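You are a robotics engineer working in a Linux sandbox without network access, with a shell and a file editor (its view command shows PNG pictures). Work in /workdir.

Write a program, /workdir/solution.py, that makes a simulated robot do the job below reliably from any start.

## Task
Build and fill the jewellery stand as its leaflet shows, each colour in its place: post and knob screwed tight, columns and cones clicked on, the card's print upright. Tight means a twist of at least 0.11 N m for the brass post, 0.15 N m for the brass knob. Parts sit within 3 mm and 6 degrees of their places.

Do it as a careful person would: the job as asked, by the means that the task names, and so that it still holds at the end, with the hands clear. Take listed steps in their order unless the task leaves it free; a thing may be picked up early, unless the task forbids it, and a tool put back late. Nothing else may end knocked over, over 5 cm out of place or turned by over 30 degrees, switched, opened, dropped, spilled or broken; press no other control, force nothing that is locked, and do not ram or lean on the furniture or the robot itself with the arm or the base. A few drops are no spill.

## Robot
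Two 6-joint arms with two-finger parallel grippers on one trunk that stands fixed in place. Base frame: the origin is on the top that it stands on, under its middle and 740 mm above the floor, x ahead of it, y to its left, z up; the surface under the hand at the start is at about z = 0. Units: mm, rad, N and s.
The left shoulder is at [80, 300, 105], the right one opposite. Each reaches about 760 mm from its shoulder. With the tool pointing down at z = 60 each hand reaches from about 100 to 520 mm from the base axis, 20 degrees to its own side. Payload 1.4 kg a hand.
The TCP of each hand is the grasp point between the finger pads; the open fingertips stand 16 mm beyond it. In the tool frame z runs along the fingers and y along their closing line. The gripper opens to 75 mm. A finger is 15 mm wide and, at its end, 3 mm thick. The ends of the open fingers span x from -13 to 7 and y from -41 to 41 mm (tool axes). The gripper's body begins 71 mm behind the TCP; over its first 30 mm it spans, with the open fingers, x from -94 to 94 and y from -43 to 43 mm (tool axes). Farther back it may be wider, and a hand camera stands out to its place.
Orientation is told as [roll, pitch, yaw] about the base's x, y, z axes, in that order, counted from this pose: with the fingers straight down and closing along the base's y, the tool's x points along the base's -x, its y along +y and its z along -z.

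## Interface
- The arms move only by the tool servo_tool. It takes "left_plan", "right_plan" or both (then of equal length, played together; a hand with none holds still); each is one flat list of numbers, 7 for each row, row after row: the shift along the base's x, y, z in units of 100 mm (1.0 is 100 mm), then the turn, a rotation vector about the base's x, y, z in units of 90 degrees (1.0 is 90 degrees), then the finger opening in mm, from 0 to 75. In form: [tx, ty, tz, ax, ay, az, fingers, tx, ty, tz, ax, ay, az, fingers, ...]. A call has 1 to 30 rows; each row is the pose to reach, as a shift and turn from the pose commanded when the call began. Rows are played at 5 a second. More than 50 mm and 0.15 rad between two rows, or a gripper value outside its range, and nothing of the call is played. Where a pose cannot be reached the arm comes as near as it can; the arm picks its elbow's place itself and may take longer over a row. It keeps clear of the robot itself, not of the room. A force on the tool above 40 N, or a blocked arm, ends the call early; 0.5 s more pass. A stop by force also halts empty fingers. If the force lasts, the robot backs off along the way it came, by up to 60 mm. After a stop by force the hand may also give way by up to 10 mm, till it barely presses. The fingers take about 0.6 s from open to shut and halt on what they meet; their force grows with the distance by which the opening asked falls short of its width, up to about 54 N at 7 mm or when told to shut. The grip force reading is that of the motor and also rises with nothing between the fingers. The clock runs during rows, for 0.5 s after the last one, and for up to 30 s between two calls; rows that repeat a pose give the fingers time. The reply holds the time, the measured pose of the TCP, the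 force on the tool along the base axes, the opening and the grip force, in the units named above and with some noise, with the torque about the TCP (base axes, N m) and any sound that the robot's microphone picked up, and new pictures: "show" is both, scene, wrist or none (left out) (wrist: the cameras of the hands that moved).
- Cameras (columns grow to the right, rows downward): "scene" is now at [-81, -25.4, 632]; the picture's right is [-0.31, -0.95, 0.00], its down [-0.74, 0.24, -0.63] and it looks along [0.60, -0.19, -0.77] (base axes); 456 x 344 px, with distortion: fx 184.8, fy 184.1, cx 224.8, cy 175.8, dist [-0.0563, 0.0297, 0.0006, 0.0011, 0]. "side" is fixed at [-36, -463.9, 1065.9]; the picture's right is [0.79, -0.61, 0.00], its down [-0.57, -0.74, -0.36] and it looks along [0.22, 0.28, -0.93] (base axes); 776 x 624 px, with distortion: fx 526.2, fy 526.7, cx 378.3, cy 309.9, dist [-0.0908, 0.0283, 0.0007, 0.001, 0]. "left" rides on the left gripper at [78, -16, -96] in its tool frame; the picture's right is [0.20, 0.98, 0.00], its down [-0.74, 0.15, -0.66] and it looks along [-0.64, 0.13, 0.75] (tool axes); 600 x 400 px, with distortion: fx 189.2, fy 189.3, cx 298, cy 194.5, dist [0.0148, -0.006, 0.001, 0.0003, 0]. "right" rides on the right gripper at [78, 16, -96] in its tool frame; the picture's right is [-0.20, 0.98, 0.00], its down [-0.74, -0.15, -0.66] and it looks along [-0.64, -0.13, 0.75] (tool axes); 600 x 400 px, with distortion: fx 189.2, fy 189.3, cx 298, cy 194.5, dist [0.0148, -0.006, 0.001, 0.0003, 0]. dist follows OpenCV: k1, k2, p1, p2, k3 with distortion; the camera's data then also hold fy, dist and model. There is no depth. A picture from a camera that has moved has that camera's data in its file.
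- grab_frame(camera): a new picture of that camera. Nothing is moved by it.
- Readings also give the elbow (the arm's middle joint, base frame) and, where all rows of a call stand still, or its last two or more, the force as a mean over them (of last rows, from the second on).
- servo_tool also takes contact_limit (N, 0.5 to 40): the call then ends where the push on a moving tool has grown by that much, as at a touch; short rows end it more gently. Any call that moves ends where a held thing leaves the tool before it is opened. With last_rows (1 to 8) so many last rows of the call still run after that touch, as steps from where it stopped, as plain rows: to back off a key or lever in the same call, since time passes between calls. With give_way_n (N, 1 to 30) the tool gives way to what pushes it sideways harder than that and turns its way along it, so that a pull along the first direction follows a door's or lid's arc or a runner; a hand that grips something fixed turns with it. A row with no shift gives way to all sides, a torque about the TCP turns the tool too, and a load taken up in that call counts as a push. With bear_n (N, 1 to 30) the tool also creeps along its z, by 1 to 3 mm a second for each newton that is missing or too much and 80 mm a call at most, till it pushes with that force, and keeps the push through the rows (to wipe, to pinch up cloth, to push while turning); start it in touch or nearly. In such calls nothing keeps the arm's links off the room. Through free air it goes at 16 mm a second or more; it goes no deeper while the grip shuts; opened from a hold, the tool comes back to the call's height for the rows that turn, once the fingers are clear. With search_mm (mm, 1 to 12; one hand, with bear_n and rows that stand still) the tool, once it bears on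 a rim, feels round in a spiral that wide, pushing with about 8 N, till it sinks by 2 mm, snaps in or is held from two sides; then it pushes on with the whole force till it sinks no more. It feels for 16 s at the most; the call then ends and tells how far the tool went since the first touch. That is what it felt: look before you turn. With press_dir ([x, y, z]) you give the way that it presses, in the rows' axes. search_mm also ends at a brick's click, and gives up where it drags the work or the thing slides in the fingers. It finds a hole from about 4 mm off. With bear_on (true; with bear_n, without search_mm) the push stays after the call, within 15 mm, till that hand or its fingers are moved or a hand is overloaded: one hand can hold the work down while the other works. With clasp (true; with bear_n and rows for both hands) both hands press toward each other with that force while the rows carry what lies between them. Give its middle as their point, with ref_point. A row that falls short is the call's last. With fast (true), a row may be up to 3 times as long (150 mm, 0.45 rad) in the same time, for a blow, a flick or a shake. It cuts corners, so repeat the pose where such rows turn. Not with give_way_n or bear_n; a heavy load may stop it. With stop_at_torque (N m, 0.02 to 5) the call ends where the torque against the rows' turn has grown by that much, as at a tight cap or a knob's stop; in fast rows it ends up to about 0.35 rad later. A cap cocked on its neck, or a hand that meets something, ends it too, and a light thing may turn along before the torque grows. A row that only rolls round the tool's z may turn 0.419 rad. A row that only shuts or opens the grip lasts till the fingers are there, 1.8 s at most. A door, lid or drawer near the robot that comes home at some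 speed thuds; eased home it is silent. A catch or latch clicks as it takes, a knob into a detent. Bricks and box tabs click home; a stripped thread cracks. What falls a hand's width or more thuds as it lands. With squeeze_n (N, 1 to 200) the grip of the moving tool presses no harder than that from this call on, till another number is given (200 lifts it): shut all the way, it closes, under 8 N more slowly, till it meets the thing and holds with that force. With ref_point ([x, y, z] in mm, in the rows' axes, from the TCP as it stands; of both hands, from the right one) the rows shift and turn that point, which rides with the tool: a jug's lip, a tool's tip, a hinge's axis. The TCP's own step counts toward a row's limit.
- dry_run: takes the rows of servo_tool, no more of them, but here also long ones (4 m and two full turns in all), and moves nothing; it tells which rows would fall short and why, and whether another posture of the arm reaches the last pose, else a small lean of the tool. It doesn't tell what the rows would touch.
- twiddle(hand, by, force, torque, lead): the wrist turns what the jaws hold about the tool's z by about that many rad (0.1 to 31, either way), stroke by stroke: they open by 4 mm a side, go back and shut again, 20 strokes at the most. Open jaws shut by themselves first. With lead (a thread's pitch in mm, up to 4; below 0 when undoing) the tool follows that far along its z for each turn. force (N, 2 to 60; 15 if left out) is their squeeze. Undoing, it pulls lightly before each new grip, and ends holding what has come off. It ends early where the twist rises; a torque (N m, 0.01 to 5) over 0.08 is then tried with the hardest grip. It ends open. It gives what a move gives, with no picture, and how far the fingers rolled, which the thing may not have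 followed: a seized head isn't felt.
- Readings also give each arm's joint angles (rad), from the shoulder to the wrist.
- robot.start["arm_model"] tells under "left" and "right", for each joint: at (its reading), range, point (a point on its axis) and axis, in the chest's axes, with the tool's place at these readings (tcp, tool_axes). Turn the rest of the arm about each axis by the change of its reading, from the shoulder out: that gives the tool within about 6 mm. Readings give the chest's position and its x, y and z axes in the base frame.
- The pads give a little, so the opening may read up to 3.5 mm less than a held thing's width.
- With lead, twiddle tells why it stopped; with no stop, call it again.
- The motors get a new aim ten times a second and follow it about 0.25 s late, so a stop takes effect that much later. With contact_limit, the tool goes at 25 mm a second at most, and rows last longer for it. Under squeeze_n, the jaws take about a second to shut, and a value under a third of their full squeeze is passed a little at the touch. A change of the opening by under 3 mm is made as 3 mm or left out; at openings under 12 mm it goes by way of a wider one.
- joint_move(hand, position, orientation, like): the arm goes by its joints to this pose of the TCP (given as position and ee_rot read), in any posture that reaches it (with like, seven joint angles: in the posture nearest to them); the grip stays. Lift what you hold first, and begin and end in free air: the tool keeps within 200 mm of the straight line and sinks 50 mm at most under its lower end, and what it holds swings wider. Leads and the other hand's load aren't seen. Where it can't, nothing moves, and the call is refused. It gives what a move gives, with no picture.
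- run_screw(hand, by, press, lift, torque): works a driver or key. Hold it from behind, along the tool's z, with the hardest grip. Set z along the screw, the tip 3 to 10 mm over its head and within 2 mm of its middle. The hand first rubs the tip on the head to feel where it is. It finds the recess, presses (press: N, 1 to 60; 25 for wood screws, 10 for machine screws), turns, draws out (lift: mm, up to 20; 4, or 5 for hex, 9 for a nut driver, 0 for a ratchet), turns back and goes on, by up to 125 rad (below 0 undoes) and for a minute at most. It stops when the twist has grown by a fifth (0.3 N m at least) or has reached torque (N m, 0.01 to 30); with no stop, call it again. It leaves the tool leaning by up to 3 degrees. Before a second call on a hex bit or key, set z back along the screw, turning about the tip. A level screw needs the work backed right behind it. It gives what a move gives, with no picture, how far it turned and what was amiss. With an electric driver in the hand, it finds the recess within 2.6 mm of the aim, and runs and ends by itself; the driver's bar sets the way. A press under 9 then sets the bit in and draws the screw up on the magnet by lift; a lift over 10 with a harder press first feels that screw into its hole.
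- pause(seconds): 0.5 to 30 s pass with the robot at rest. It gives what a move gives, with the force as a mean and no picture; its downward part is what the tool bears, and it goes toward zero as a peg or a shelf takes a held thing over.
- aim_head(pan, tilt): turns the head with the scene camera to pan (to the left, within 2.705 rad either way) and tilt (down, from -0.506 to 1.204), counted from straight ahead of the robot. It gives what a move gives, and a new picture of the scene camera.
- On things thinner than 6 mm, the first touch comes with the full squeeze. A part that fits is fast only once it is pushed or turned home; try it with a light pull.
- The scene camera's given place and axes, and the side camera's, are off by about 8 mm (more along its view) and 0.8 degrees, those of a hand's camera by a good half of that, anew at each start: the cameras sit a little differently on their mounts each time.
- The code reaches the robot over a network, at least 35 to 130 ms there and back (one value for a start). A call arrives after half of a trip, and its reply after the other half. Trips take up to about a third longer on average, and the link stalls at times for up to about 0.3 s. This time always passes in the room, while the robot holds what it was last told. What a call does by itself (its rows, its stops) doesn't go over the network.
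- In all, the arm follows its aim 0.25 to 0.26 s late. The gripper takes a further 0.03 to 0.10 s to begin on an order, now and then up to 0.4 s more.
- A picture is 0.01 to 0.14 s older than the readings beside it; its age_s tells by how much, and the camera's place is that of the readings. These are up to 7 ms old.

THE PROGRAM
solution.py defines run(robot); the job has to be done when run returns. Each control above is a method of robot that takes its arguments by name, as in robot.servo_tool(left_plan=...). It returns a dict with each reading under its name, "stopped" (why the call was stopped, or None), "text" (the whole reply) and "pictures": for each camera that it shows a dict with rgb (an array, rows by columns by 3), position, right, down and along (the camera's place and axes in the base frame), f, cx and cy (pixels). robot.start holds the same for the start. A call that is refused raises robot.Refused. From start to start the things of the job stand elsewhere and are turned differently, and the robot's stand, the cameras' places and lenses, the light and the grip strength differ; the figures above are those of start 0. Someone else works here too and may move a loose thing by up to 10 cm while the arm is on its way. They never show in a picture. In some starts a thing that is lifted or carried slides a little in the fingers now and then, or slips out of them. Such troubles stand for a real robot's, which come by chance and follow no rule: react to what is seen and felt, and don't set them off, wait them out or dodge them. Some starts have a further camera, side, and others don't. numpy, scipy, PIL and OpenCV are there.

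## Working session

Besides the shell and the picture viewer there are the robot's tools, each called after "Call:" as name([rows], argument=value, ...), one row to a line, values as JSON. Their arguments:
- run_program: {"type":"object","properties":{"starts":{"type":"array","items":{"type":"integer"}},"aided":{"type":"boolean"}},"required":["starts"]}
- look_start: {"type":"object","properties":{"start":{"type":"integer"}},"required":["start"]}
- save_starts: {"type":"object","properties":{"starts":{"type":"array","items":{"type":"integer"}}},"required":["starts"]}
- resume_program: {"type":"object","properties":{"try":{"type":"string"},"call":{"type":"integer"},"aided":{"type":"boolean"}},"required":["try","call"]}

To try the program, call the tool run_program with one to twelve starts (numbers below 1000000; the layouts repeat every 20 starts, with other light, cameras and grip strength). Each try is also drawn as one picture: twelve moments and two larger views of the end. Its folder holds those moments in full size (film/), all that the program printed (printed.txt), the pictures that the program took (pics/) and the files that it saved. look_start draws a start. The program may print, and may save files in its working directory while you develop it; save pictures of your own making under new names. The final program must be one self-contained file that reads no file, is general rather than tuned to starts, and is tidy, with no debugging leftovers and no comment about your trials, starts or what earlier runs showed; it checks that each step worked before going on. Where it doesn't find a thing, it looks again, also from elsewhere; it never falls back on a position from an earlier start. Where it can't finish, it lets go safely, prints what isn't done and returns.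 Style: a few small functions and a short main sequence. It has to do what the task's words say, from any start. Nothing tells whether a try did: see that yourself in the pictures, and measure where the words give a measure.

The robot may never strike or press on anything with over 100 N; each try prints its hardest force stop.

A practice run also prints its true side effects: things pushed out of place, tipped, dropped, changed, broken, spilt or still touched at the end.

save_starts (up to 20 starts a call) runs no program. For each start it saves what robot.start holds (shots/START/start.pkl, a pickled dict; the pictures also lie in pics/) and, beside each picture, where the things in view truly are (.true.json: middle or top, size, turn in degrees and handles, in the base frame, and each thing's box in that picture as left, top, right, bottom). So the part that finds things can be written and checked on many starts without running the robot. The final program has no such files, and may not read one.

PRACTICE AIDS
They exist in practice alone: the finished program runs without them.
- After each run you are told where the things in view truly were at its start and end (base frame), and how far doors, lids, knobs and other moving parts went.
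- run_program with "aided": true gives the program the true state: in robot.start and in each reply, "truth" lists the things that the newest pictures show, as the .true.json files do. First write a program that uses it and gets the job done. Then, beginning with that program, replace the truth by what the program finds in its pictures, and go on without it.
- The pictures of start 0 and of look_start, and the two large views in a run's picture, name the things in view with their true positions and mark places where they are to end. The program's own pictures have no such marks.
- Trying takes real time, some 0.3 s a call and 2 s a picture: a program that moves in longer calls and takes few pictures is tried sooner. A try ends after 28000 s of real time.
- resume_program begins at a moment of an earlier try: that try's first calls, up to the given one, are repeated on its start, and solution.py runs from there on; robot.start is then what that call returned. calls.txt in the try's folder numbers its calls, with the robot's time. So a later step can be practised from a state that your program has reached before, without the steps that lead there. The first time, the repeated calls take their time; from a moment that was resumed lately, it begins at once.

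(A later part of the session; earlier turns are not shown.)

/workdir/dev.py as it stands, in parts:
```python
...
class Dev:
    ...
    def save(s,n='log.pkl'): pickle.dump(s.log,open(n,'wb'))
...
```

Call:
run_program(starts=[120,121,122,123,124,125,126,127,129,137])

```text
start 120: the program ran to its end; ended at 1577 s after 1023 calls; force stops 0; side effects: none; picture: runs/027_start120/film.png
truly, at the start (base frame, mm): marble base middle [284.0, -228.0, 19.0], turned -83.0 degrees; red bangle middle [440.0, -31.0, 8.0], turned -179.0 degrees; yellow bangle middle [246.0, -14.0, 8.0], turned 174.0 degrees; green bangle middle [348.0, 115.0, 8.0], turned -167.0 degrees; blue bangle middle [155.0, 117.0, 8.0], turned 171.0 degrees; white bangle middle [536.0, 25.0, 8.0], turned 177.0 degrees; purple bangle middle [351.0, 21.0, 8.0], turned 177.0 degrees; gold ring middle [272.0, 124.0, 5.0], turned 162.0 degrees; pink ring middle [446.0, 106.0, 5.0], turned 150.0 degrees; teal ring middle [152.0, 208.0, 5.0], turned -168.0 degrees; trinket dish middle [305.0, -525.0, 8.0], turned -170.0 degrees; price card middle [164.0, -647.0, 31.0], turned -117.0 degrees; bangle column middle [446.0, -439.0, 41.0], turned -54.0 degrees; bangle column middle [391.0, -604.0, 41.0], turned -88.0 degrees; ring cone middle [155.0, -427.0, 22.0], turned -103.0 degrees; ring cone middle [311.0, -429.0, 22.0], turned -114.0 degrees
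truly, at the end (base frame, mm): marble base middle [284.0, -228.0, 19.0], turned -83.0 degrees; red bangle middle [307.0, -124.0, 26.0], turned -151.0 degrees; yellow bangle middle [305.0, -125.0, 42.0], turned 174.0 degrees; green bangle middle [306.0, -124.0, 58.0], turned 133.0 degrees; blue bangle middle [330.0, -321.0, 26.0], turned 67.0 degrees; white bangle middle [331.0, -322.0, 42.0], turned 28.0 degrees; purple bangle middle [332.0, -321.0, 58.0], turned 102.0 degrees; gold ring middle [222.0, -125.0, 35.0], turned 120.0 degrees; pink ring middle [229.0, -180.0, 35.0], turned 105.0 degrees; teal ring middle [236.0, -235.0, 35.0], turned 117.0 degrees; trinket dish middle [324.0, -223.0, 116.0], turned -109.0 degrees; price card middle [242.0, -330.0, 41.0], turned -83.0 degrees; bangle column middle [306.0, -124.0, 59.0], turned 21.0 degrees; bangle column middle [332.0, -322.0, 59.0], turned 46.0 degrees; ring cone middle [228.0, -179.0, 40.0], turned 61.0 degrees; ring cone middle [235.0, -234.0, 40.0], turned 6.0 degrees

start 121: the program ran to its end; ended at 1644 s after 1094 calls; force stops 0; side effects: none; picture: runs/027_start121/film.png
truly, at the start (base frame, mm): marble base middle [306.0, -234.0, 19.0], turned -99.0 degrees; red bangle middle [435.0, 6.0, 8.0], turned 177.0 degrees; yellow bangle middle [249.0, 8.0, 8.0], turned -176.0 degrees; green bangle middle [351.0, 113.0, 8.0], turned -170.0 degrees; blue bangle middle [251.0, 119.0, 8.0], turned 172.0 degrees; white bangle middle [454.0, 155.0, 8.0], turned -179.0 degrees; purple bangle middle [345.0, 7.0, 8.0], turned -179.0 degrees; gold ring middle [270.0, 233.0, 5.0], turned 166.0 degrees; pink ring middle [491.0, 81.0, 5.0], turned -177.0 degrees; teal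 ring middle [127.0, 72.0, 5.0], turned -167.0 degrees; trinket dish middle [352.0, -512.0, 8.0], turned -158.0 degrees; price card middle [364.0, -662.0, 31.0], turned -85.0 degrees; bangle column middle [447.0, -445.0, 41.0], turned -105.0 degrees; bangle column middle [473.0, -536.0, 41.0], turned -85.0 degrees; ring cone middle [166.0, -424.0, 22.0], turned -104.0 degrees; ring cone middle [297.0, -431.0, 22.0], turned -101.0 degrees
truly, at the end (base frame, mm): marble base middle [306.0, -234.0, 19.0], turned -99.0 degrees; red bangle middle [355.0, -142.0, 26.0], turned 118.0 degrees; yellow bangle middle [357.0, -141.0, 42.0], turned 170.0 degrees; green bangle middle [357.0, -140.0, 58.0], turned 115.0 degrees; blue bangle middle [324.0, -337.0, 26.0], turned 22.0 degrees; white bangle middle [324.0, -338.0, 42.0], turned 1.0 degrees; purple bangle middle [323.0, -337.0, 58.0], turned 76.0 degrees; gold ring middle [274.0, -117.0, 35.0], turned 76.0 degrees; pink ring middle [268.0, -171.0, 35.0], turned 122.0 degrees; teal ring middle [258.0, -225.0, 35.0], turned -168.0 degrees; trinket dish middle [345.0, -241.0, 116.0], turned -113.0 degrees; price card middle [236.0, -319.0, 41.0], turned 80.0 degrees; bangle column middle [357.0, -141.0, 59.0], turned -60.0 degrees; bangle column middle [324.0, -338.0, 59.0], turned 19.0 degrees; ring cone middle [275.0, -117.0, 40.0], turned 31.0 degrees; ring cone middle [266.0, -171.0, 40.0], turned 19.0 degrees

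start 122: the program ran to its end; ended at 1668 s after 1106 calls; force stops 0; side effects: none; picture: runs/027_start122/film.png
truly, at the start (base frame, mm): marble base middle [328.0, -236.0, 19.0], turned -73.0 degrees; red bangle middle [496.0, 6.0, 8.0], turned 174.0 degrees; yellow bangle middle [207.0, 5.0, 8.0], turned -163.0 degrees; green bangle middle [359.0, 114.0, 8.0], turned -180.0 degrees; blue bangle middle [212.0, 112.0, 8.0], turned 175.0 degrees; white bangle middle [463.0, 116.0, 8.0], turned -159.0 degrees; purple bangle middle [318.0, 5.0, 8.0], turned -166.0 degrees; gold ring middle [297.0, 196.0, 5.0], turned -169.0 degrees; pink ring middle [390.0, 234.0, 5.0], turned -171.0 degrees; teal ring middle [210.0, 230.0, 5.0], turned 180.0 degrees; trinket dish middle [349.0, -510.0, 8.0], turned -162.0 degrees; price card middle [182.0, -661.0, 31.0], turned -53.0 degrees; bangle column middle [438.0, -447.0, 41.0], turned -86.0 degrees; bangle column middle [446.0, -546.0, 41.0], turned -116.0 degrees; ring cone middle [218.0, -448.0, 22.0], turned -101.0 degrees; ring cone middle [305.0, -435.0, 22.0], turned -90.0 degrees
truly, at the end (base frame, mm): marble base middle [328.0, -236.0, 19.0], turned -73.0 degrees; red bangle middle [331.0, -131.0, 26.0], turned 55.0 degrees; yellow bangle middle [331.0, -130.0, 42.0], turned -148.0 degrees; green bangle middle [332.0, -131.0, 58.0], turned 121.0 degrees; blue bangle middle [391.0, -320.0, 26.0], turned 102.0 degrees; white bangle middle [390.0, -323.0, 42.0], turned 51.0 degrees; purple bangle middle [390.0, -321.0, 58.0], turned 119.0 degrees; gold ring middle [250.0, -145.0, 35.0], turned 123.0 degrees; pink ring middle [266.0, -197.0, 35.0], turned 83.0 degrees; teal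 ring middle [281.0, -250.0, 35.0], turned -60.0 degrees; trinket dish middle [366.0, -225.0, 116.0], turned -117.0 degrees; price card middle [303.0, -343.0, 41.0], turned -73.0 degrees; bangle column middle [332.0, -131.0, 59.0], turned -11.0 degrees; bangle column middle [390.0, -322.0, 59.0], turned 169.0 degrees; ring cone middle [248.0, -146.0, 40.0], turned 34.0 degrees; ring cone middle [264.0, -198.0, 40.0], turned 60.0 degrees

start 123: the program ran to its end; ended at 1575 s after 964 calls; force stops 0; side effects: none; picture: runs/027_start123/film.png
truly, at the start (base frame, mm): marble base middle [329.0, -227.0, 19.0], turned -88.0 degrees; red bangle middle [444.0, 10.0, 8.0], turned 178.0 degrees; yellow bangle middle [166.0, -68.0, 8.0], turned 145.0 degrees; green bangle middle [356.0, 108.0, 8.0], turned -172.0 degrees; blue bangle middle [130.0, 104.0, 8.0], turned 153.0 degrees; white bangle middle [561.0, 68.0, 8.0], turned -172.0 degrees; purple bangle middle [325.0, 5.0, 8.0], turned 150.0 degrees; gold ring middle [315.0, 181.0, 5.0], turned -161.0 degrees; pink ring middle [353.0, 226.0, 5.0], turned -177.0 degrees; teal ring middle [232.0, 75.0, 5.0], turned 175.0 degrees; trinket dish middle [363.0, -514.0, 8.0], turned -180.0 degrees; price card middle [342.0, -629.0, 31.0], turned -107.0 degrees; bangle column middle [456.0, -467.0, 41.0], turned -92.0 degrees; bangle column middle [534.0, -518.0, 41.0], turned -55.0 degrees; ring cone middle [202.0, -375.0, 22.0], turned -76.0 degrees; ring cone middle [321.0, -412.0, 22.0], turned -93.0 degrees
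truly, at the end (base frame, mm): marble base middle [329.0, -228.0, 19.0], turned -88.0 degrees; red bangle middle [359.0, -126.0, 26.0], turned 104.0 degrees; yellow bangle middle [361.0, -126.0, 42.0], turned 145.0 degrees; green bangle middle [360.0, -127.0, 58.0], turned 128.0 degrees; blue bangle middle [368.0, -326.0, 26.0], turned 48.0 degrees; white bangle middle [368.0, -326.0, 42.0], turned 23.0 degrees; purple bangle middle [367.0, -325.0, 58.0], turned 60.0 degrees; gold ring middle [276.0, -121.0, 35.0], turned 137.0 degrees; pink ring middle [277.0, -174.0, 35.0], turned 77.0 degrees; teal ring middle [281.0, -229.0, 35.0], turned -158.0 degrees; trinket dish middle [369.0, -227.0, 116.0], turned -105.0 degrees; price card middle [277.0, -324.0, 41.0], turned -89.0 degrees; bangle column middle [361.0, -126.0, 59.0], turned -16.0 degrees; bangle column middle [367.0, -326.0, 59.0], turned 34.0 degrees; ring cone middle [276.0, -119.0, 40.0], turned 60.0 degrees; ring cone middle [277.0, -174.0, 40.0], turned 41.0 degrees

start 124: the program ran to its end; ended at 1701 s after 1220 calls; force stops 0; side effects: none; picture: runs/027_start124/film.png
truly, at the start (base frame, mm): marble base middle [330.0, -241.0, 19.0], turned -80.0 degrees; red bangle middle [486.0, 3.0, 8.0], turned -159.0 degrees; yellow bangle middle [179.0, -26.0, 8.0], turned 177.0 degrees; green bangle middle [350.0, 104.0, 8.0], turned -176.0 degrees; blue bangle middle [252.0, 96.0, 8.0], turned 179.0 degrees; white bangle middle [459.0, 130.0, 8.0], turned 163.0 degrees; purple bangle middle [356.0, -15.0, 8.0], turned 174.0 degrees; gold ring middle [388.0, 233.0, 5.0], turned 164.0 degrees; pink ring middle [328.0, 220.0, 5.0], turned -176.0 degrees; teal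 ring middle [169.0, 173.0, 5.0], turned -145.0 degrees; trinket dish middle [315.0, -521.0, 8.0], turned 159.0 degrees; price card middle [281.0, -639.0, 31.0], turned -110.0 degrees; bangle column middle [450.0, -445.0, 41.0], turned -90.0 degrees; bangle column middle [431.0, -581.0, 41.0], turned -67.0 degrees; ring cone middle [134.0, -326.0, 22.0], turned -74.0 degrees; ring cone middle [282.0, -435.0, 22.0], turned -91.0 degrees
truly, at the end (base frame, mm): marble base middle [330.0, -241.0, 19.0], turned -80.0 degrees; red bangle middle [348.0, -136.0, 26.0], turned 140.0 degrees; yellow bangle middle [348.0, -137.0, 42.0], turned 178.0 degrees; green bangle middle [347.0, -138.0, 58.0], turned 124.0 degrees; blue bangle middle [380.0, -332.0, 26.0], turned 89.0 degrees; white bangle middle [380.0, -333.0, 42.0], turned 13.0 degrees; purple bangle middle [381.0, -333.0, 58.0], turned 99.0 degrees; gold ring middle [264.0, -141.0, 35.0], turned 90.0 degrees; pink ring middle [273.0, -197.0, 35.0], turned 125.0 degrees; teal ring middle [283.0, -250.0, 35.0], turned 96.0 degrees; trinket dish middle [369.0, -235.0, 116.0], turned -125.0 degrees; price card middle [292.0, -343.0, 41.0], turned -81.0 degrees; bangle column middle [348.0, -137.0, 59.0], turned -30.0 degrees; bangle column middle [382.0, -334.0, 59.0], turned 67.0 degrees; ring cone middle [272.0, -196.0, 40.0], turned 0.0 degrees; ring cone middle [262.0, -141.0, 40.0], turned 28.0 degrees

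start 125: the program ran to its end; ended at 1592 s after 1013 calls; force stops 0; side effects: none; picture: runs/027_start125/film.png
truly, at the start (base frame, mm): marble base middle [311.0, -228.0, 19.0], turned -74.0 degrees; red bangle middle [464.0, 9.0, 8.0], turned -178.0 degrees; yellow bangle middle [106.0, -114.0, 8.0], turned 160.0 degrees; green bangle middle [347.0, 111.0, 8.0], turned 175.0 degrees; blue bangle middle [221.0, 7.0, 8.0], turned -145.0 degrees; white bangle middle [466.0, 122.0, 8.0], turned 174.0 degrees; purple bangle middle [346.0, 6.0, 8.0], turned -165.0 degrees; gold ring middle [283.0, 198.0, 5.0], turned 154.0 degrees; pink ring middle [244.0, 138.0, 5.0], turned -151.0 degrees; teal ring middle [179.0, 117.0, 5.0], turned 175.0 degrees; trinket dish middle [355.0, -535.0, 8.0], turned 141.0 degrees; price card middle [262.0, -669.0, 31.0], turned -96.0 degrees; bangle column middle [477.0, -446.0, 41.0], turned -114.0 degrees; bangle column middle [513.0, -529.0, 41.0], turned -69.0 degrees; ring cone middle [191.0, -436.0, 22.0], turned -60.0 degrees; ring cone middle [274.0, -440.0, 22.0], turned -87.0 degrees
truly, at the end (base frame, mm): marble base middle [311.0, -228.0, 19.0], turned -74.0 degrees; red bangle middle [317.0, -123.0, 26.0], turned 121.0 degrees; yellow bangle middle [318.0, -123.0, 42.0], turned 160.0 degrees; green bangle middle [318.0, -123.0, 58.0], turned 100.0 degrees; blue bangle middle [371.0, -315.0, 26.0], turned 140.0 degrees; white bangle middle [372.0, -315.0, 42.0], turned 24.0 degrees; purple bangle middle [371.0, -313.0, 58.0], turned 120.0 degrees; gold ring middle [234.0, -136.0, 35.0], turned 93.0 degrees; pink ring middle [248.0, -187.0, 35.0], turned 133.0 degrees; teal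 ring middle [263.0, -242.0, 35.0], turned -153.0 degrees; trinket dish middle [349.0, -218.0, 116.0], turned -159.0 degrees; price card middle [284.0, -334.0, 41.0], turned -75.0 degrees; bangle column middle [372.0, -315.0, 59.0], turned -129.0 degrees; bangle column middle [318.0, -122.0, 59.0], turned 38.0 degrees; ring cone middle [233.0, -136.0, 40.0], turned 87.0 degrees; ring cone middle [248.0, -189.0, 40.0], turned -12.0 degrees

start 126: the program ran to its end; ended at 1689 s after 1102 calls; force stops 0; side effects: none; picture: runs/027_start126/film.png
truly, at the start (base frame, mm): marble base middle [297.0, -234.0, 19.0], turned -82.0 degrees; red bangle middle [439.0, -10.0, 8.0], turned 176.0 degrees; yellow bangle middle [117.0, -110.0, 8.0], turned -178.0 degrees; green bangle middle [225.0, -13.0, 8.0], turned -180.0 degrees; blue bangle middle [236.0, 102.0, 8.0], turned 175.0 degrees; white bangle middle [418.0, 102.0, 8.0], turned -148.0 degrees; purple bangle middle [319.0, -13.0, 8.0], turned 174.0 degrees; gold ring middle [322.0, 137.0, 5.0], turned -171.0 degrees; pink ring middle [447.0, 222.0, 5.0], turned 172.0 degrees; teal ring middle [149.0, 172.0, 5.0], turned 165.0 degrees; trinket dish middle [402.0, -510.0, 8.0], turned -173.0 degrees; price card middle [289.0, -632.0, 31.0], turned -98.0 degrees; bangle column middle [453.0, -336.0, 41.0], turned -68.0 degrees; bangle column middle [506.0, -543.0, 41.0], turned -108.0 degrees; ring cone middle [265.0, -482.0, 22.0], turned -110.0 degrees; ring cone middle [318.0, -435.0, 22.0], turned -64.0 degrees
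truly, at the end (base frame, mm): marble base middle [298.0, -234.0, 19.0], turned -82.0 degrees; red bangle middle [320.0, -131.0, 26.0], turned -170.0 degrees; yellow bangle middle [318.0, -129.0, 42.0], turned 167.0 degrees; green bangle middle [318.0, -130.0, 58.0], turned -179.0 degrees; blue bangle middle [345.0, -327.0, 26.0], turned 71.0 degrees; white bangle middle [345.0, -329.0, 42.0], turned 93.0 degrees; purple bangle middle [344.0, -328.0, 58.0], turned 83.0 degrees; gold ring middle [234.0, -132.0, 35.0], turned 125.0 degrees; pink ring middle [242.0, -186.0, 35.0], turned 112.0 degrees; teal ring middle [250.0, -241.0, 35.0], turned 124.0 degrees; trinket dish middle [338.0, -229.0, 116.0], turned -143.0 degrees; price card middle [256.0, -335.0, 41.0], turned -82.0 degrees; bangle column middle [319.0, -130.0, 59.0], turned -8.0 degrees; bangle column middle [346.0, -329.0, 59.0], turned -3.0 degrees; ring cone middle [248.0, -241.0, 40.0], turned 25.0 degrees; ring cone middle [233.0, -132.0, 40.0], turned 41.0 degrees

start 127: the program ran to its end; ended at 1557 s after 954 calls; force stops 0; side effects: none; picture: runs/027_start127/film.png
truly, at the start (base frame, mm): marble base middle [317.0, -242.0, 19.0], turned -92.0 degrees; red bangle middle [446.0, -14.0, 8.0], turned 178.0 degrees; yellow bangle middle [118.0, -36.0, 8.0], turned 175.0 degrees; green bangle middle [352.0, 95.0, 8.0], turned 177.0 degrees; blue bangle middle [179.0, 84.0, 8.0], turned -169.0 degrees; white bangle middle [448.0, 121.0, 8.0], turned 171.0 degrees; purple bangle middle [311.0, -27.0, 8.0], turned 174.0 degrees; gold ring middle [298.0, 172.0, 5.0], turned 174.0 degrees; pink ring middle [397.0, 232.0, 5.0], turned 152.0 degrees; teal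 ring middle [140.0, 184.0, 5.0], turned -149.0 degrees; trinket dish middle [346.0, -504.0, 8.0], turned -178.0 degrees; price card middle [355.0, -627.0, 31.0], turned -117.0 degrees; bangle column middle [445.0, -444.0, 41.0], turned -77.0 degrees; bangle column middle [572.0, -454.0, 41.0], turned -101.0 degrees; ring cone middle [221.0, -446.0, 22.0], turned -53.0 degrees; ring cone middle [195.0, -349.0, 22.0], turned -98.0 degrees
truly, at the end (base frame, mm): marble base middle [317.0, -242.0, 19.0], turned -92.0 degrees; red bangle middle [355.0, -145.0, 26.0], turned -136.0 degrees; yellow bangle middle [357.0, -143.0, 42.0], turned 145.0 degrees; green bangle middle [356.0, -143.0, 58.0], turned 102.0 degrees; blue bangle middle [349.0, -342.0, 26.0], turned 86.0 degrees; white bangle middle [349.0, -342.0, 42.0], turned -9.0 degrees; purple bangle middle [348.0, -341.0, 58.0], turned 84.0 degrees; gold ring middle [272.0, -130.0, 35.0], turned 115.0 degrees; pink ring middle [269.0, -186.0, 35.0], turned 48.0 degrees; teal ring middle [269.0, -239.0, 35.0], turned 162.0 degrees; trinket dish middle [358.0, -244.0, 116.0], turned -132.0 degrees; price card middle [258.0, -334.0, 44.0], turned -93.0 degrees; bangle column middle [357.0, -143.0, 59.0], turned -17.0 degrees; bangle column middle [348.0, -343.0, 59.0], turned -161.0 degrees; ring cone middle [267.0, -239.0, 40.0], turned 82.0 degrees; ring cone middle [272.0, -130.0, 40.0], turned -68.0 degrees

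start 129: the program ran to its end; ended at 1685 s after 1342 calls; force stops 0; side effects: none; picture: runs/027_start129/film.png
truly, at the start (base frame, mm): marble base middle [299.0, -235.0, 19.0], turned -82.0 degrees; red bangle middle [445.0, -1.0, 8.0], turned -171.0 degrees; yellow bangle middle [230.0, 4.0, 8.0], turned -174.0 degrees; green bangle middle [351.0, 97.0, 8.0], turned 177.0 degrees; blue bangle middle [254.0, 124.0, 8.0], turned -174.0 degrees; white bangle middle [543.0, 86.0, 8.0], turned -167.0 degrees; purple bangle middle [346.0, -11.0, 8.0], turned 173.0 degrees; gold ring middle [425.0, 196.0, 5.0], turned 176.0 degrees; pink ring middle [331.0, 224.0, 5.0], turned 160.0 degrees; teal ring middle [129.0, 104.0, 5.0], turned 160.0 degrees; trinket dish middle [247.0, -544.0, 8.0], turned 159.0 degrees; price card middle [289.0, -665.0, 31.0], turned -121.0 degrees; bangle column middle [440.0, -453.0, 41.0], turned -103.0 degrees; bangle column middle [498.0, -527.0, 41.0], turned -94.0 degrees; ring cone middle [124.0, -391.0, 22.0], turned -101.0 degrees; ring cone middle [256.0, -450.0, 22.0], turned -76.0 degrees
truly, at the end (base frame, mm): marble base middle [299.0, -235.0, 19.0], turned -82.0 degrees; red bangle middle [319.0, -131.0, 26.0], turned 128.0 degrees; yellow bangle middle [319.0, -131.0, 42.0], turned -174.0 degrees; green bangle middle [318.0, -132.0, 58.0], turned 117.0 degrees; blue bangle middle [347.0, -329.0, 26.0], turned 50.0 degrees; white bangle middle [349.0, -329.0, 42.0], turned 41.0 degrees; purple bangle middle [348.0, -328.0, 58.0], turned 98.0 degrees; gold ring middle [235.0, -134.0, 35.0], turned 100.0 degrees; pink ring middle [244.0, -189.0, 35.0], turned 100.0 degrees; teal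 ring middle [250.0, -243.0, 35.0], turned 84.0 degrees; trinket dish middle [338.0, -230.0, 116.0], turned -141.0 degrees; price card middle [259.0, -338.0, 41.0], turned -82.0 degrees; bangle column middle [349.0, -329.0, 59.0], turned -118.0 degrees; bangle column middle [319.0, -131.0, 59.0], turned -140.0 degrees; ring cone middle [234.0, -134.0, 40.0], turned -37.0 degrees; ring cone middle [250.0, -242.0, 40.0], turned 57.0 degrees

start 137: the program ran to its end; ended at 1659 s after 1093 calls; force stops 0; side effects: none; picture: runs/027_start137/film.png
truly, at the start (base frame, mm): marble base middle [264.0, -248.0, 19.0], turned -95.0 degrees; red bangle middle [447.0, -59.0, 8.0], turned 165.0 degrees; yellow bangle middle [169.0, -6.0, 8.0], turned -156.0 degrees; green bangle middle [339.0, 123.0, 8.0], turned 173.0 degrees; blue bangle middle [225.0, 116.0, 8.0], turned -174.0 degrees; white bangle middle [494.0, 123.0, 8.0], turned 171.0 degrees; purple bangle middle [341.0, -19.0, 8.0], turned 158.0 degrees; gold ring middle [290.0, 233.0, 5.0], turned -164.0 degrees; pink ring middle [409.0, 217.0, 5.0], turned 179.0 degrees; teal ring middle [155.0, 114.0, 5.0], turned -147.0 degrees; trinket dish middle [305.0, -525.0, 8.0], turned -156.0 degrees; price card middle [236.0, -662.0, 31.0], turned -69.0 degrees; bangle column middle [456.0, -391.0, 41.0], turned -121.0 degrees; bangle column middle [422.0, -518.0, 41.0], turned -69.0 degrees; ring cone middle [254.0, -442.0, 22.0], turned -97.0 degrees; ring cone middle [329.0, -438.0, 22.0], turned -90.0 degrees
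truly, at the end (base frame, mm): marble base middle [264.0, -248.0, 19.0], turned -95.0 degrees; red bangle middle [307.0, -152.0, 26.0], turned 90.0 degrees; yellow bangle middle [307.0, -152.0, 42.0], turned -171.0 degrees; green bangle middle [307.0, -150.0, 58.0], turned 98.0 degrees; blue bangle middle [290.0, -350.0, 26.0], turned 37.0 degrees; white bangle middle [290.0, -350.0, 42.0], turned 5.0 degrees; purple bangle middle [290.0, -350.0, 58.0], turned 68.0 degrees; gold ring middle [223.0, -136.0, 35.0], turned 108.0 degrees; pink ring middle [219.0, -189.0, 35.0], turned 119.0 degrees; teal ring middle [214.0, -243.0, 35.0], turned -131.0 degrees; trinket dish middle [303.0, -252.0, 116.0], turned -96.0 degrees; price card middle [202.0, -339.0, 41.0], turned -95.0 degrees; bangle column middle [291.0, -351.0, 59.0], turned -150.0 degrees; bangle column middle [307.0, -152.0, 59.0], turned 21.0 degrees; ring cone middle [223.0, -135.0, 40.0], turned 7.0 degrees; ring cone middle [214.0, -244.0, 40.0], turned 90.0 degrees
```

```bash
cd /workdir; grep "TROUBLE\|FAILED\|CRASH\|DROPPED\|SLID\|END" runs/027_start*/dbg.txt | cut -c1-170; sed -n '/^pick card/,$p' runs/027_start127/dbg.txt | cut -c1-190; python3 an7.py 027 | head -12
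```

```text
runs/027_start120/dbg.txt:END 0 t1577 cpu 84
runs/027_start121/dbg.txt:END 0 t1644 cpu 89
runs/027_start122/dbg.txt:  held [59] [129] [-0.5  0.8  3.3 10.9 43.4 -3.4] SLID [99] [ -2.3  -0.3   7.9  26.7 -17.   -4.7] w 70.2
runs/027_start122/dbg.txt:  held [8] [193] [-0.8  0.3 -0.1 -1.2 -0.2  0.1] SLID [254] [ 6.5  0.6 22.5 -3.9 -9.3  0.5] w 68.3
runs/027_start122/dbg.txt:TROUBLE Trouble('stopped in row 1 (left hand): the held thing left the tool; the commanded pose is now the measured one') t845
runs/027_start122/dbg.txt:DROPPED blue bangle [109.4  15.1  42.4]
runs/027_start122/dbg.txt:TROUBLE Trouble('the white bangle is not on its place') t1080
runs/027_start122/dbg.txt:END 0 t1668 cpu 91
runs/027_start123/dbg.txt:END 0 t1575 cpu 83
runs/027_start124/dbg.txt:TROUBLE Trouble('the dish is not where it was') t305
runs/027_start124/dbg.txt:END 0 t1701 cpu 87
runs/027_start125/dbg.txt:TROUBLE Trouble('the red bangle is not where it was') t788
runs/027_start125/dbg.txt:END 0 t1592 cpu 86
runs/027_start126/dbg.txt:TROUBLE Trouble('the yellow bangle is not on its place') t870
runs/027_start126/dbg.txt:TROUBLE Trouble('the white bangle is not where it was') t972
runs/027_start126/dbg.txt:TROUBLE Trouble('the white bangle is not on its place') t1077
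runs/027_start126/dbg.txt:TROUBLE Trouble('the white bangle is not on its place') t1126
runs/027_start126/dbg.txt:END 0 t1689 cpu 112
runs/027_start127/dbg.txt:  held [31] [43] [  0.7   0.   -0.7  -0.  -25.6  -0. ] SLID [44] [  1.1  -0.2  -0.3   0.1 -52.2   0.1] w 21.8
runs/027_start127/dbg.txt:END 0 t1557 cpu 85
runs/027_start129/dbg.txt:TROUBLE Trouble('the white bangle is not where it was') t1004
runs/027_start129/dbg.txt:END 0 t1685 cpu 90
runs/027_start137/dbg.txt:TROUBLE Trouble('the red bangle is not where it was') t733
runs/027_start137/dbg.txt:END 0 t1659 cpu 91
pick card right [ 363.7 -633.6    8.3] tilt 0.02 cost 2.1 t1520
  reach 0 lack 0 [ 364.3 -632.3   51.2] yaw -2.05 lean 0.20 top 80
  sight holder [111  94] [252 138] [-4.  -1.  -5.5 -1.7  3.   4.9]
  sight holder [108  82] [248 138] [-0.2  0.2  1.9 -0.5  2.7  4.1]
  settled [ 0.3  0.5 -1. ] [  1.4 -10.    0.3  -1.8  -0.7   1.5]
  settled [-0.2  0.1  1.5] [  1.4 -10.    0.3  -1.8  -0.7   1.5]
  down [-0.3 -0.2 -1.4] t1528 F[6.3, -5.2, 1.6] M[0.06, 0.0, -0.05] w23.8 f0 
  shut t1530 F[4.2, -5.7, 0.6] M[0.04, 0.0, -0.02] w2.0 f50 
  held [54] [67] [ 0.9 -0.2 -0.2  4.2 14.1 -3.8]  [54] [ 0.8 -0.1 -1.9  2.7 38.7 -0. ] w 2.0
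put card t1532
  reach 0 lack 0 [ 268.  -336.8   62.3] yaw -1.63 lean 0.21 top 185
  gauge slab True 222 277 [ 0.6 -0.6  0.2 -5.5 -1.7 -0.4]
  held [39] [41] [ 0.9 -0.6 -0.4 11.8  3.8 -0.4]  [36] [  2.   -0.4  -2.8   9.3 -13.3   0.7] w 2.0
  gauge slab True 222 282 [ 0.4 -1.1  0.2 -6.8 -0.3 -2.1]
  held [55] [55] [ 1.2 -0.7 -0.5  4.5 -4.8 -2.3]  [53] [  2.3  -0.3  -3.1   4.9 -19.1  -1.4] w 2.0
  settled [ 0.2 -0.3  0.2] [-1.  -4.4 -1.1 -3.7 -0.5 -2.5]
    sink 8.0 8.5 [0.7, 1.2, 2.1]
    sink 5.0 5.4 [1.0, -0.3, 1.9]
    sink 2.0 2.5 [-0.9, 1.3, 2.2]
    sink -1.0 2.0 [-0.2, -0.7, 6.7]
    sink -4.0 1.8 [0.6, 0.2, 9.3]
  peck (0, 0) at [ 0.3 -0.6  1.8] depth 8.2 t1543 F[0.6, 0.2, 9.3] M[0.14, 0.03, 0.0] w2.0 f50 
  gauge slab True 209 272 [ 0.1 -1.2 -0.1 -7.2  0.7 -2.3]
  held [21] [21] [ 1.4 -0.5 -0.3  0.1  3.5 -8.5]  [23] [ 3.4 -0.1 -0.7 -0.2  5.  -2.3] w 2.0
  engaged [-0.4 -0.1  1.7]
  gauge slab True 217 275 [-0.2 -1.1 -0.3 -5.7  1.6 -0.4]
  reach 0 lack 0 [ 250.8 -360.3  114.3] yaw 0.33 lean 0.30 top 114
  gauge slab True 705 837 [-0.4 -2.4 -0.1 -7.5  0.   2.3]
  rails 1.4941831 0.0
  reach 0 lack 0 [ 200.5 -518.8  215. ] yaw -1.00 lean 0.50 top 212
END 0 t1557 cpu 85
64 raw 0.7667233245603537 0.84058790514059 r>2 0.0625 r>2.5 0.015625
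fwd [-0.25 -0.08  0.28 -0.2   0.08 -0.33] sd 0.74
fwd cx [-0.2  -0.3   0.05 -0.15  0.19 -0.47  1.22] sd 0.64
fwd cx felt2 [-0.45 -0.46 -0.08 -0.27  0.1  -0.54  1.22  0.1 ] sd 0.63
fwd cx felt sz [-0.44 -0.48  0.01 -0.31  0.15 -0.45  1.12  0.17 -0.07] sd 0.62
fwd cx sx [-0.13 -0.29  0.12 -0.15  0.23 -0.42  1.21 -0.03] sd 0.64
fwd cx sx felt [-0.37 -0.4   0.04 -0.26  0.19 -0.42  1.09  0.04  0.13] sd 0.63
fwd cx sx felt sz [-0.37 -0.49  0.08 -0.3   0.17 -0.42  1.12 -0.05  0.17 -0.1 ] sd 0.62
fwd all [-0.5  -0.46 -0.23 -0.32  0.28 -0.38  1.26  0.09  0.22 -0.05  0.02 -0.19 -0.06  0.1 ] sd 0.59
lat [ 0.04  0.47 -0.29 -0.02  0.42  0.53] sd 0.78
lat cy [ 0.    0.43 -0.17 -0.18  0.25  0.08  1.38] sd 0.67
lat all [ 1.02  0.55  0.49  0.02  0.46  0.29  1.38 -0.04 -0.38 -0.26 -0.05  0.17  0.2 ] sd 0.60
```

View /workdir/runs/027_start127/film.png

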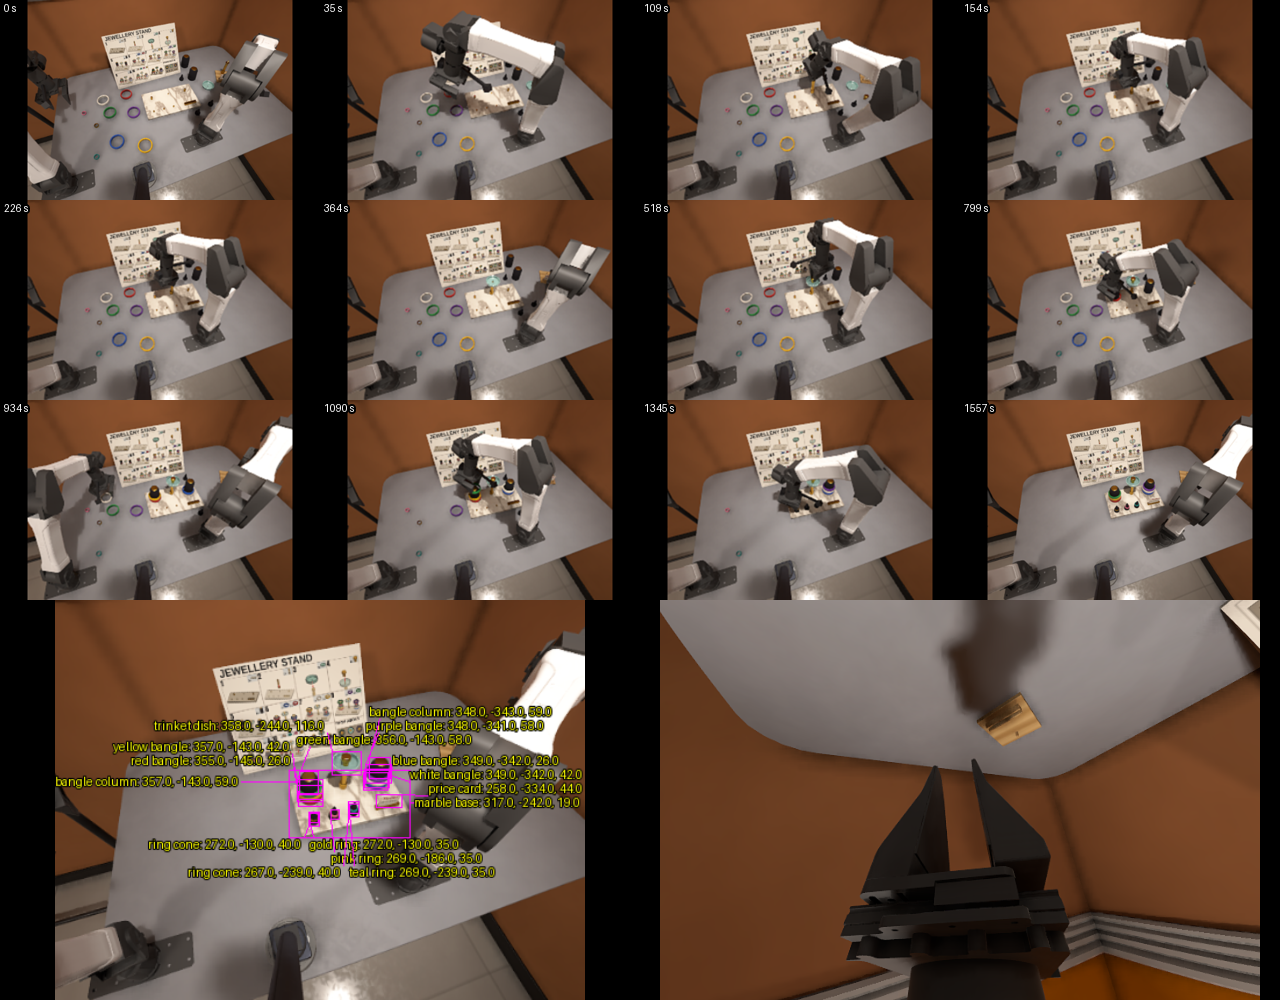

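```bash
cd /workdir && ls runs/027_start127/pics | tail -6; ls runs/027_start120/pics | tail -3; python3 - <<'E'
from PIL import Image
import glob
ims=[]
for r in ('127','120','129'):
    fs=sorted(glob.glob(f'runs/027_start{r}/pics/*right.png'),key=lambda s:int(s.split('/')[-1].split('_')[0]))
    ims+= [Image.open(f).convert('RGB') for f in fs[-3:]]
W=Image.new('RGB',(1800,1200))
for i,m in enumerate(ims): W.paste(m,(600*(i%3),400*(i//3)))
W.save('v/m.png')
E
for s in 120 121 122 123 124 125 126 129 137; do sed -n '/^put card/,$p' runs/027_start$s/dbg.txt | grep "peck\|engaged\|rails\|draw" | cut -c1-120; echo; done
```

```text
994_right.json
994_right.png
996_right.json
996_right.png
997_right.json
997_right.png
993_left.png
994_left.json
994_left.png
  peck (0, 0) at [ 0.8 -0.3 -2.1] depth 12.1 t1563 F[0.1, -0.1, 7.2] M[0.14, 0.13, 0.05] w1.9 f53 
  engaged [ 1.5  0.2 -2.3]
  rails 1.5953717 0.012595499

  peck (0, 0) at [1.2 0.4 5.8] depth 4.2 t1604 F[0.8, 0.1, 8.4] M[0.18, 0.1, -0.04] w2.2 f53 
    draw -1.5 [1.3 0.2 5.4]
    draw -3.0 [1.1 0.1 5.2]
    draw -4.5 [0.9 0.2 5.1]
    draw -6.0 [0.7 0.  4.9]
    draw -7.5 [ 0.7 -0.2  4.7]
    draw -3.0 [ 1.2 -0.   5.4]
    draw -1.5 [ 1.3 -0.   5.4]
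    draw 0.0 [ 1.7 -0.   5.5]
    draw 1.5 [ 1.9 -0.   5.6]
    draw 3.0 [2.3 0.1 5.7]
    draw 4.5 [2.1 0.2 5.9]
    draw 6.0 [2.3 0.1 6.2]
    draw 7.5 [2.5 0.1 6.2]
  peck (0, 0) at [ 0.7  0.1 -1.5] depth 11.5 t1631 F[1.7, -0.6, 7.0] M[-0.09, 0.11, 0.03] w2.2 f53 
  engaged [ 0.2 -0.3 -0.8]
  rails 1.4454901 0.009631216

  peck (0, 0) at [ 0.4  0.6 -2.3] depth 12.3 t1655 F[-0.4, -1.6, 8.8] M[0.17, 0.09, -0.04] w1.9 f60 
  engaged [ 1.1  0.3 -2. ]
  rails 1.775045 0.022470213

  peck (0, 0) at [-0.2 -0.4 -3.3] depth 13.3 t1561 F[1.4, 0.6, 6.6] M[-0.15, 0.1, -0.01] w2.1 f58 
  engaged [-0.3 -0.1 -2.6]
  rails 1.5176098 0.022114234

  peck (0, 0) at [ 1.1 -0.6  5.9] depth 4.1 t1676 F[0.4, 2.0, 8.3] M[-0.18, 0.09, -0.05] w2.1 f51 
    draw -1.5 [ 0.1 -0.1  5.7]
    draw -3.0 [-0.1  0.2  5.6]
    draw -4.5 [-0.3  0.2  5.5]
    draw -6.0 [-0.8  0.1  5.4]
    draw -7.5 [-0.6  0.5  5.1]
    draw -3.0 [-1.6 -0.3  0.1]
  engaged [-1.6  0.3 -1.5]
  rails 1.6890411 0.009118209

  peck (0, 0) at [ 0.5  0.2 -3. ] depth 13.0 t1578 F[1.2, 2.2, 7.4] M[-0.08, 0.03, -0.09] w2.1 f53 
  engaged [ 0.5 -0.  -2.5]
  rails 1.6812018 0.080311105

  peck (0, 0) at [ 0.6  0.1 -2. ] depth 12.0 t1676 F[-1.1, -2.4, 8.5] M[0.2, 0.19, 0.05] w2.1 f54 
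  engaged [ 1.1  0.3 -1.8]
  rails 1.634741 0.0009452284

  peck (0, 0) at [ 1.5 -0.3 -2.6] depth 12.6 t1671 F[1.0, 0.2, 6.9] M[0.13, 0.04, -0.02] w2.1 f58 
  engaged [ 0.9  0.1 -2.7]
  rails 1.4984009 0.0025232711

  peck (0, 0) at [-2.6 -0.5  3.8] depth 6.2 t1572 F[-0.8, 0.0, 9.3] M[0.2, 0.08, -0.01] w2.2 f60 
    draw -1.5 [-2.7 -0.7  3.7]
    draw -3.0 [-2.7  0.   4.3]
    draw -4.5 [-3.2  0.2  4.3]
    draw -6.0 [-3.8  0.5  4.2]
    draw -7.5 [-4.   0.4  4.4]
    draw -3.0 [-3.2  0.   4.4]
    draw -1.5 [-2.6  0.2  4.2]
    draw 0.0 [-2.5 -0.   4. ]
    draw 1.5 [-3.1 -0.1  3.8]
    draw 3.0 [-3.3 -0.3  3.5]
    draw 4.5 [-3.2 -0.4  3.5]
    draw 6.0 [-2.8 -0.4  3.3]
    draw 7.5 [-2.8 -0.4  3.1]
  peck (0, 0) at [ 0.3 -0.4  3.4] depth 6.6 t1596 F[-1.3, -1.9, 9.1] M[0.22, 0.03, -0.04] w2.2 f60 
    draw -1.5 [-0.1 -0.2  3.6]
    draw -3.0 [-0.4  0.2  3.8]
    draw -4.5 [-0.8  0.4  4. ]
    draw -6.0 [-1.3  0.2  4.2]
    draw -7.5 [-1.7  0.4  4.3]
    draw -3.0 [-1.2 -0.2  3.8]
    draw -1.5 [-0.9 -0.3  3.6]
    draw 0.0 [-0.7 -0.6  3.4]
    draw 1.5 [-1.  -0.8  3. ]
    draw 3.0 [-1.5 -0.7  3. ]
    draw 4.5 [-1.1 -0.6  2.8]
    draw 6.0 [-1.  -0.7  2.7]
    draw 7.5 [-0.6 -0.8  2.3]
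  peck (-1.5, 0) at [-1.1 -0.4  3.4] depth 6.6 t1618 F[-1.7, -1.0, 11.4] M[0.25, 0.07, 0.04] w2.2 f60 
    draw -1.5 [-0.1 -0.3  3.2]
    draw -3.0 [-0.3  0.1  3.2]
    draw -4.5 [-0.7  0.3  3.3]
    draw -6.0 [-1.   0.5  3.6]
    draw -7.5 [-1.4  0.6  3.6]
    draw -3.0 [-0.2 -0.2  3.4]
    draw -1.5 [-1.   0.   3.3]
    draw 0.0 [-0.6 -0.   2.9]
    draw 1.5 [-1.  -0.7  3. ]
    draw 3.0 [-0.9 -0.5  3. ]
    draw 4.5 [-0.2 -0.7  2.4]
    draw 6.0 [ 0.3 -0.9  2.1]
    draw 7.5 [-0.3 -0.5  2.1]
  peck (1.5, 0) at [ 1.2 -0.4 -3.9] depth 13.9 t1644 F[-0.1, 0.5, 6.0] M[-0.08, 0.06, -0.03] w2.2 f60 
  engaged [ 1.2 -0.1 -3.3]
  rails 1.5552745 0.004478002
```

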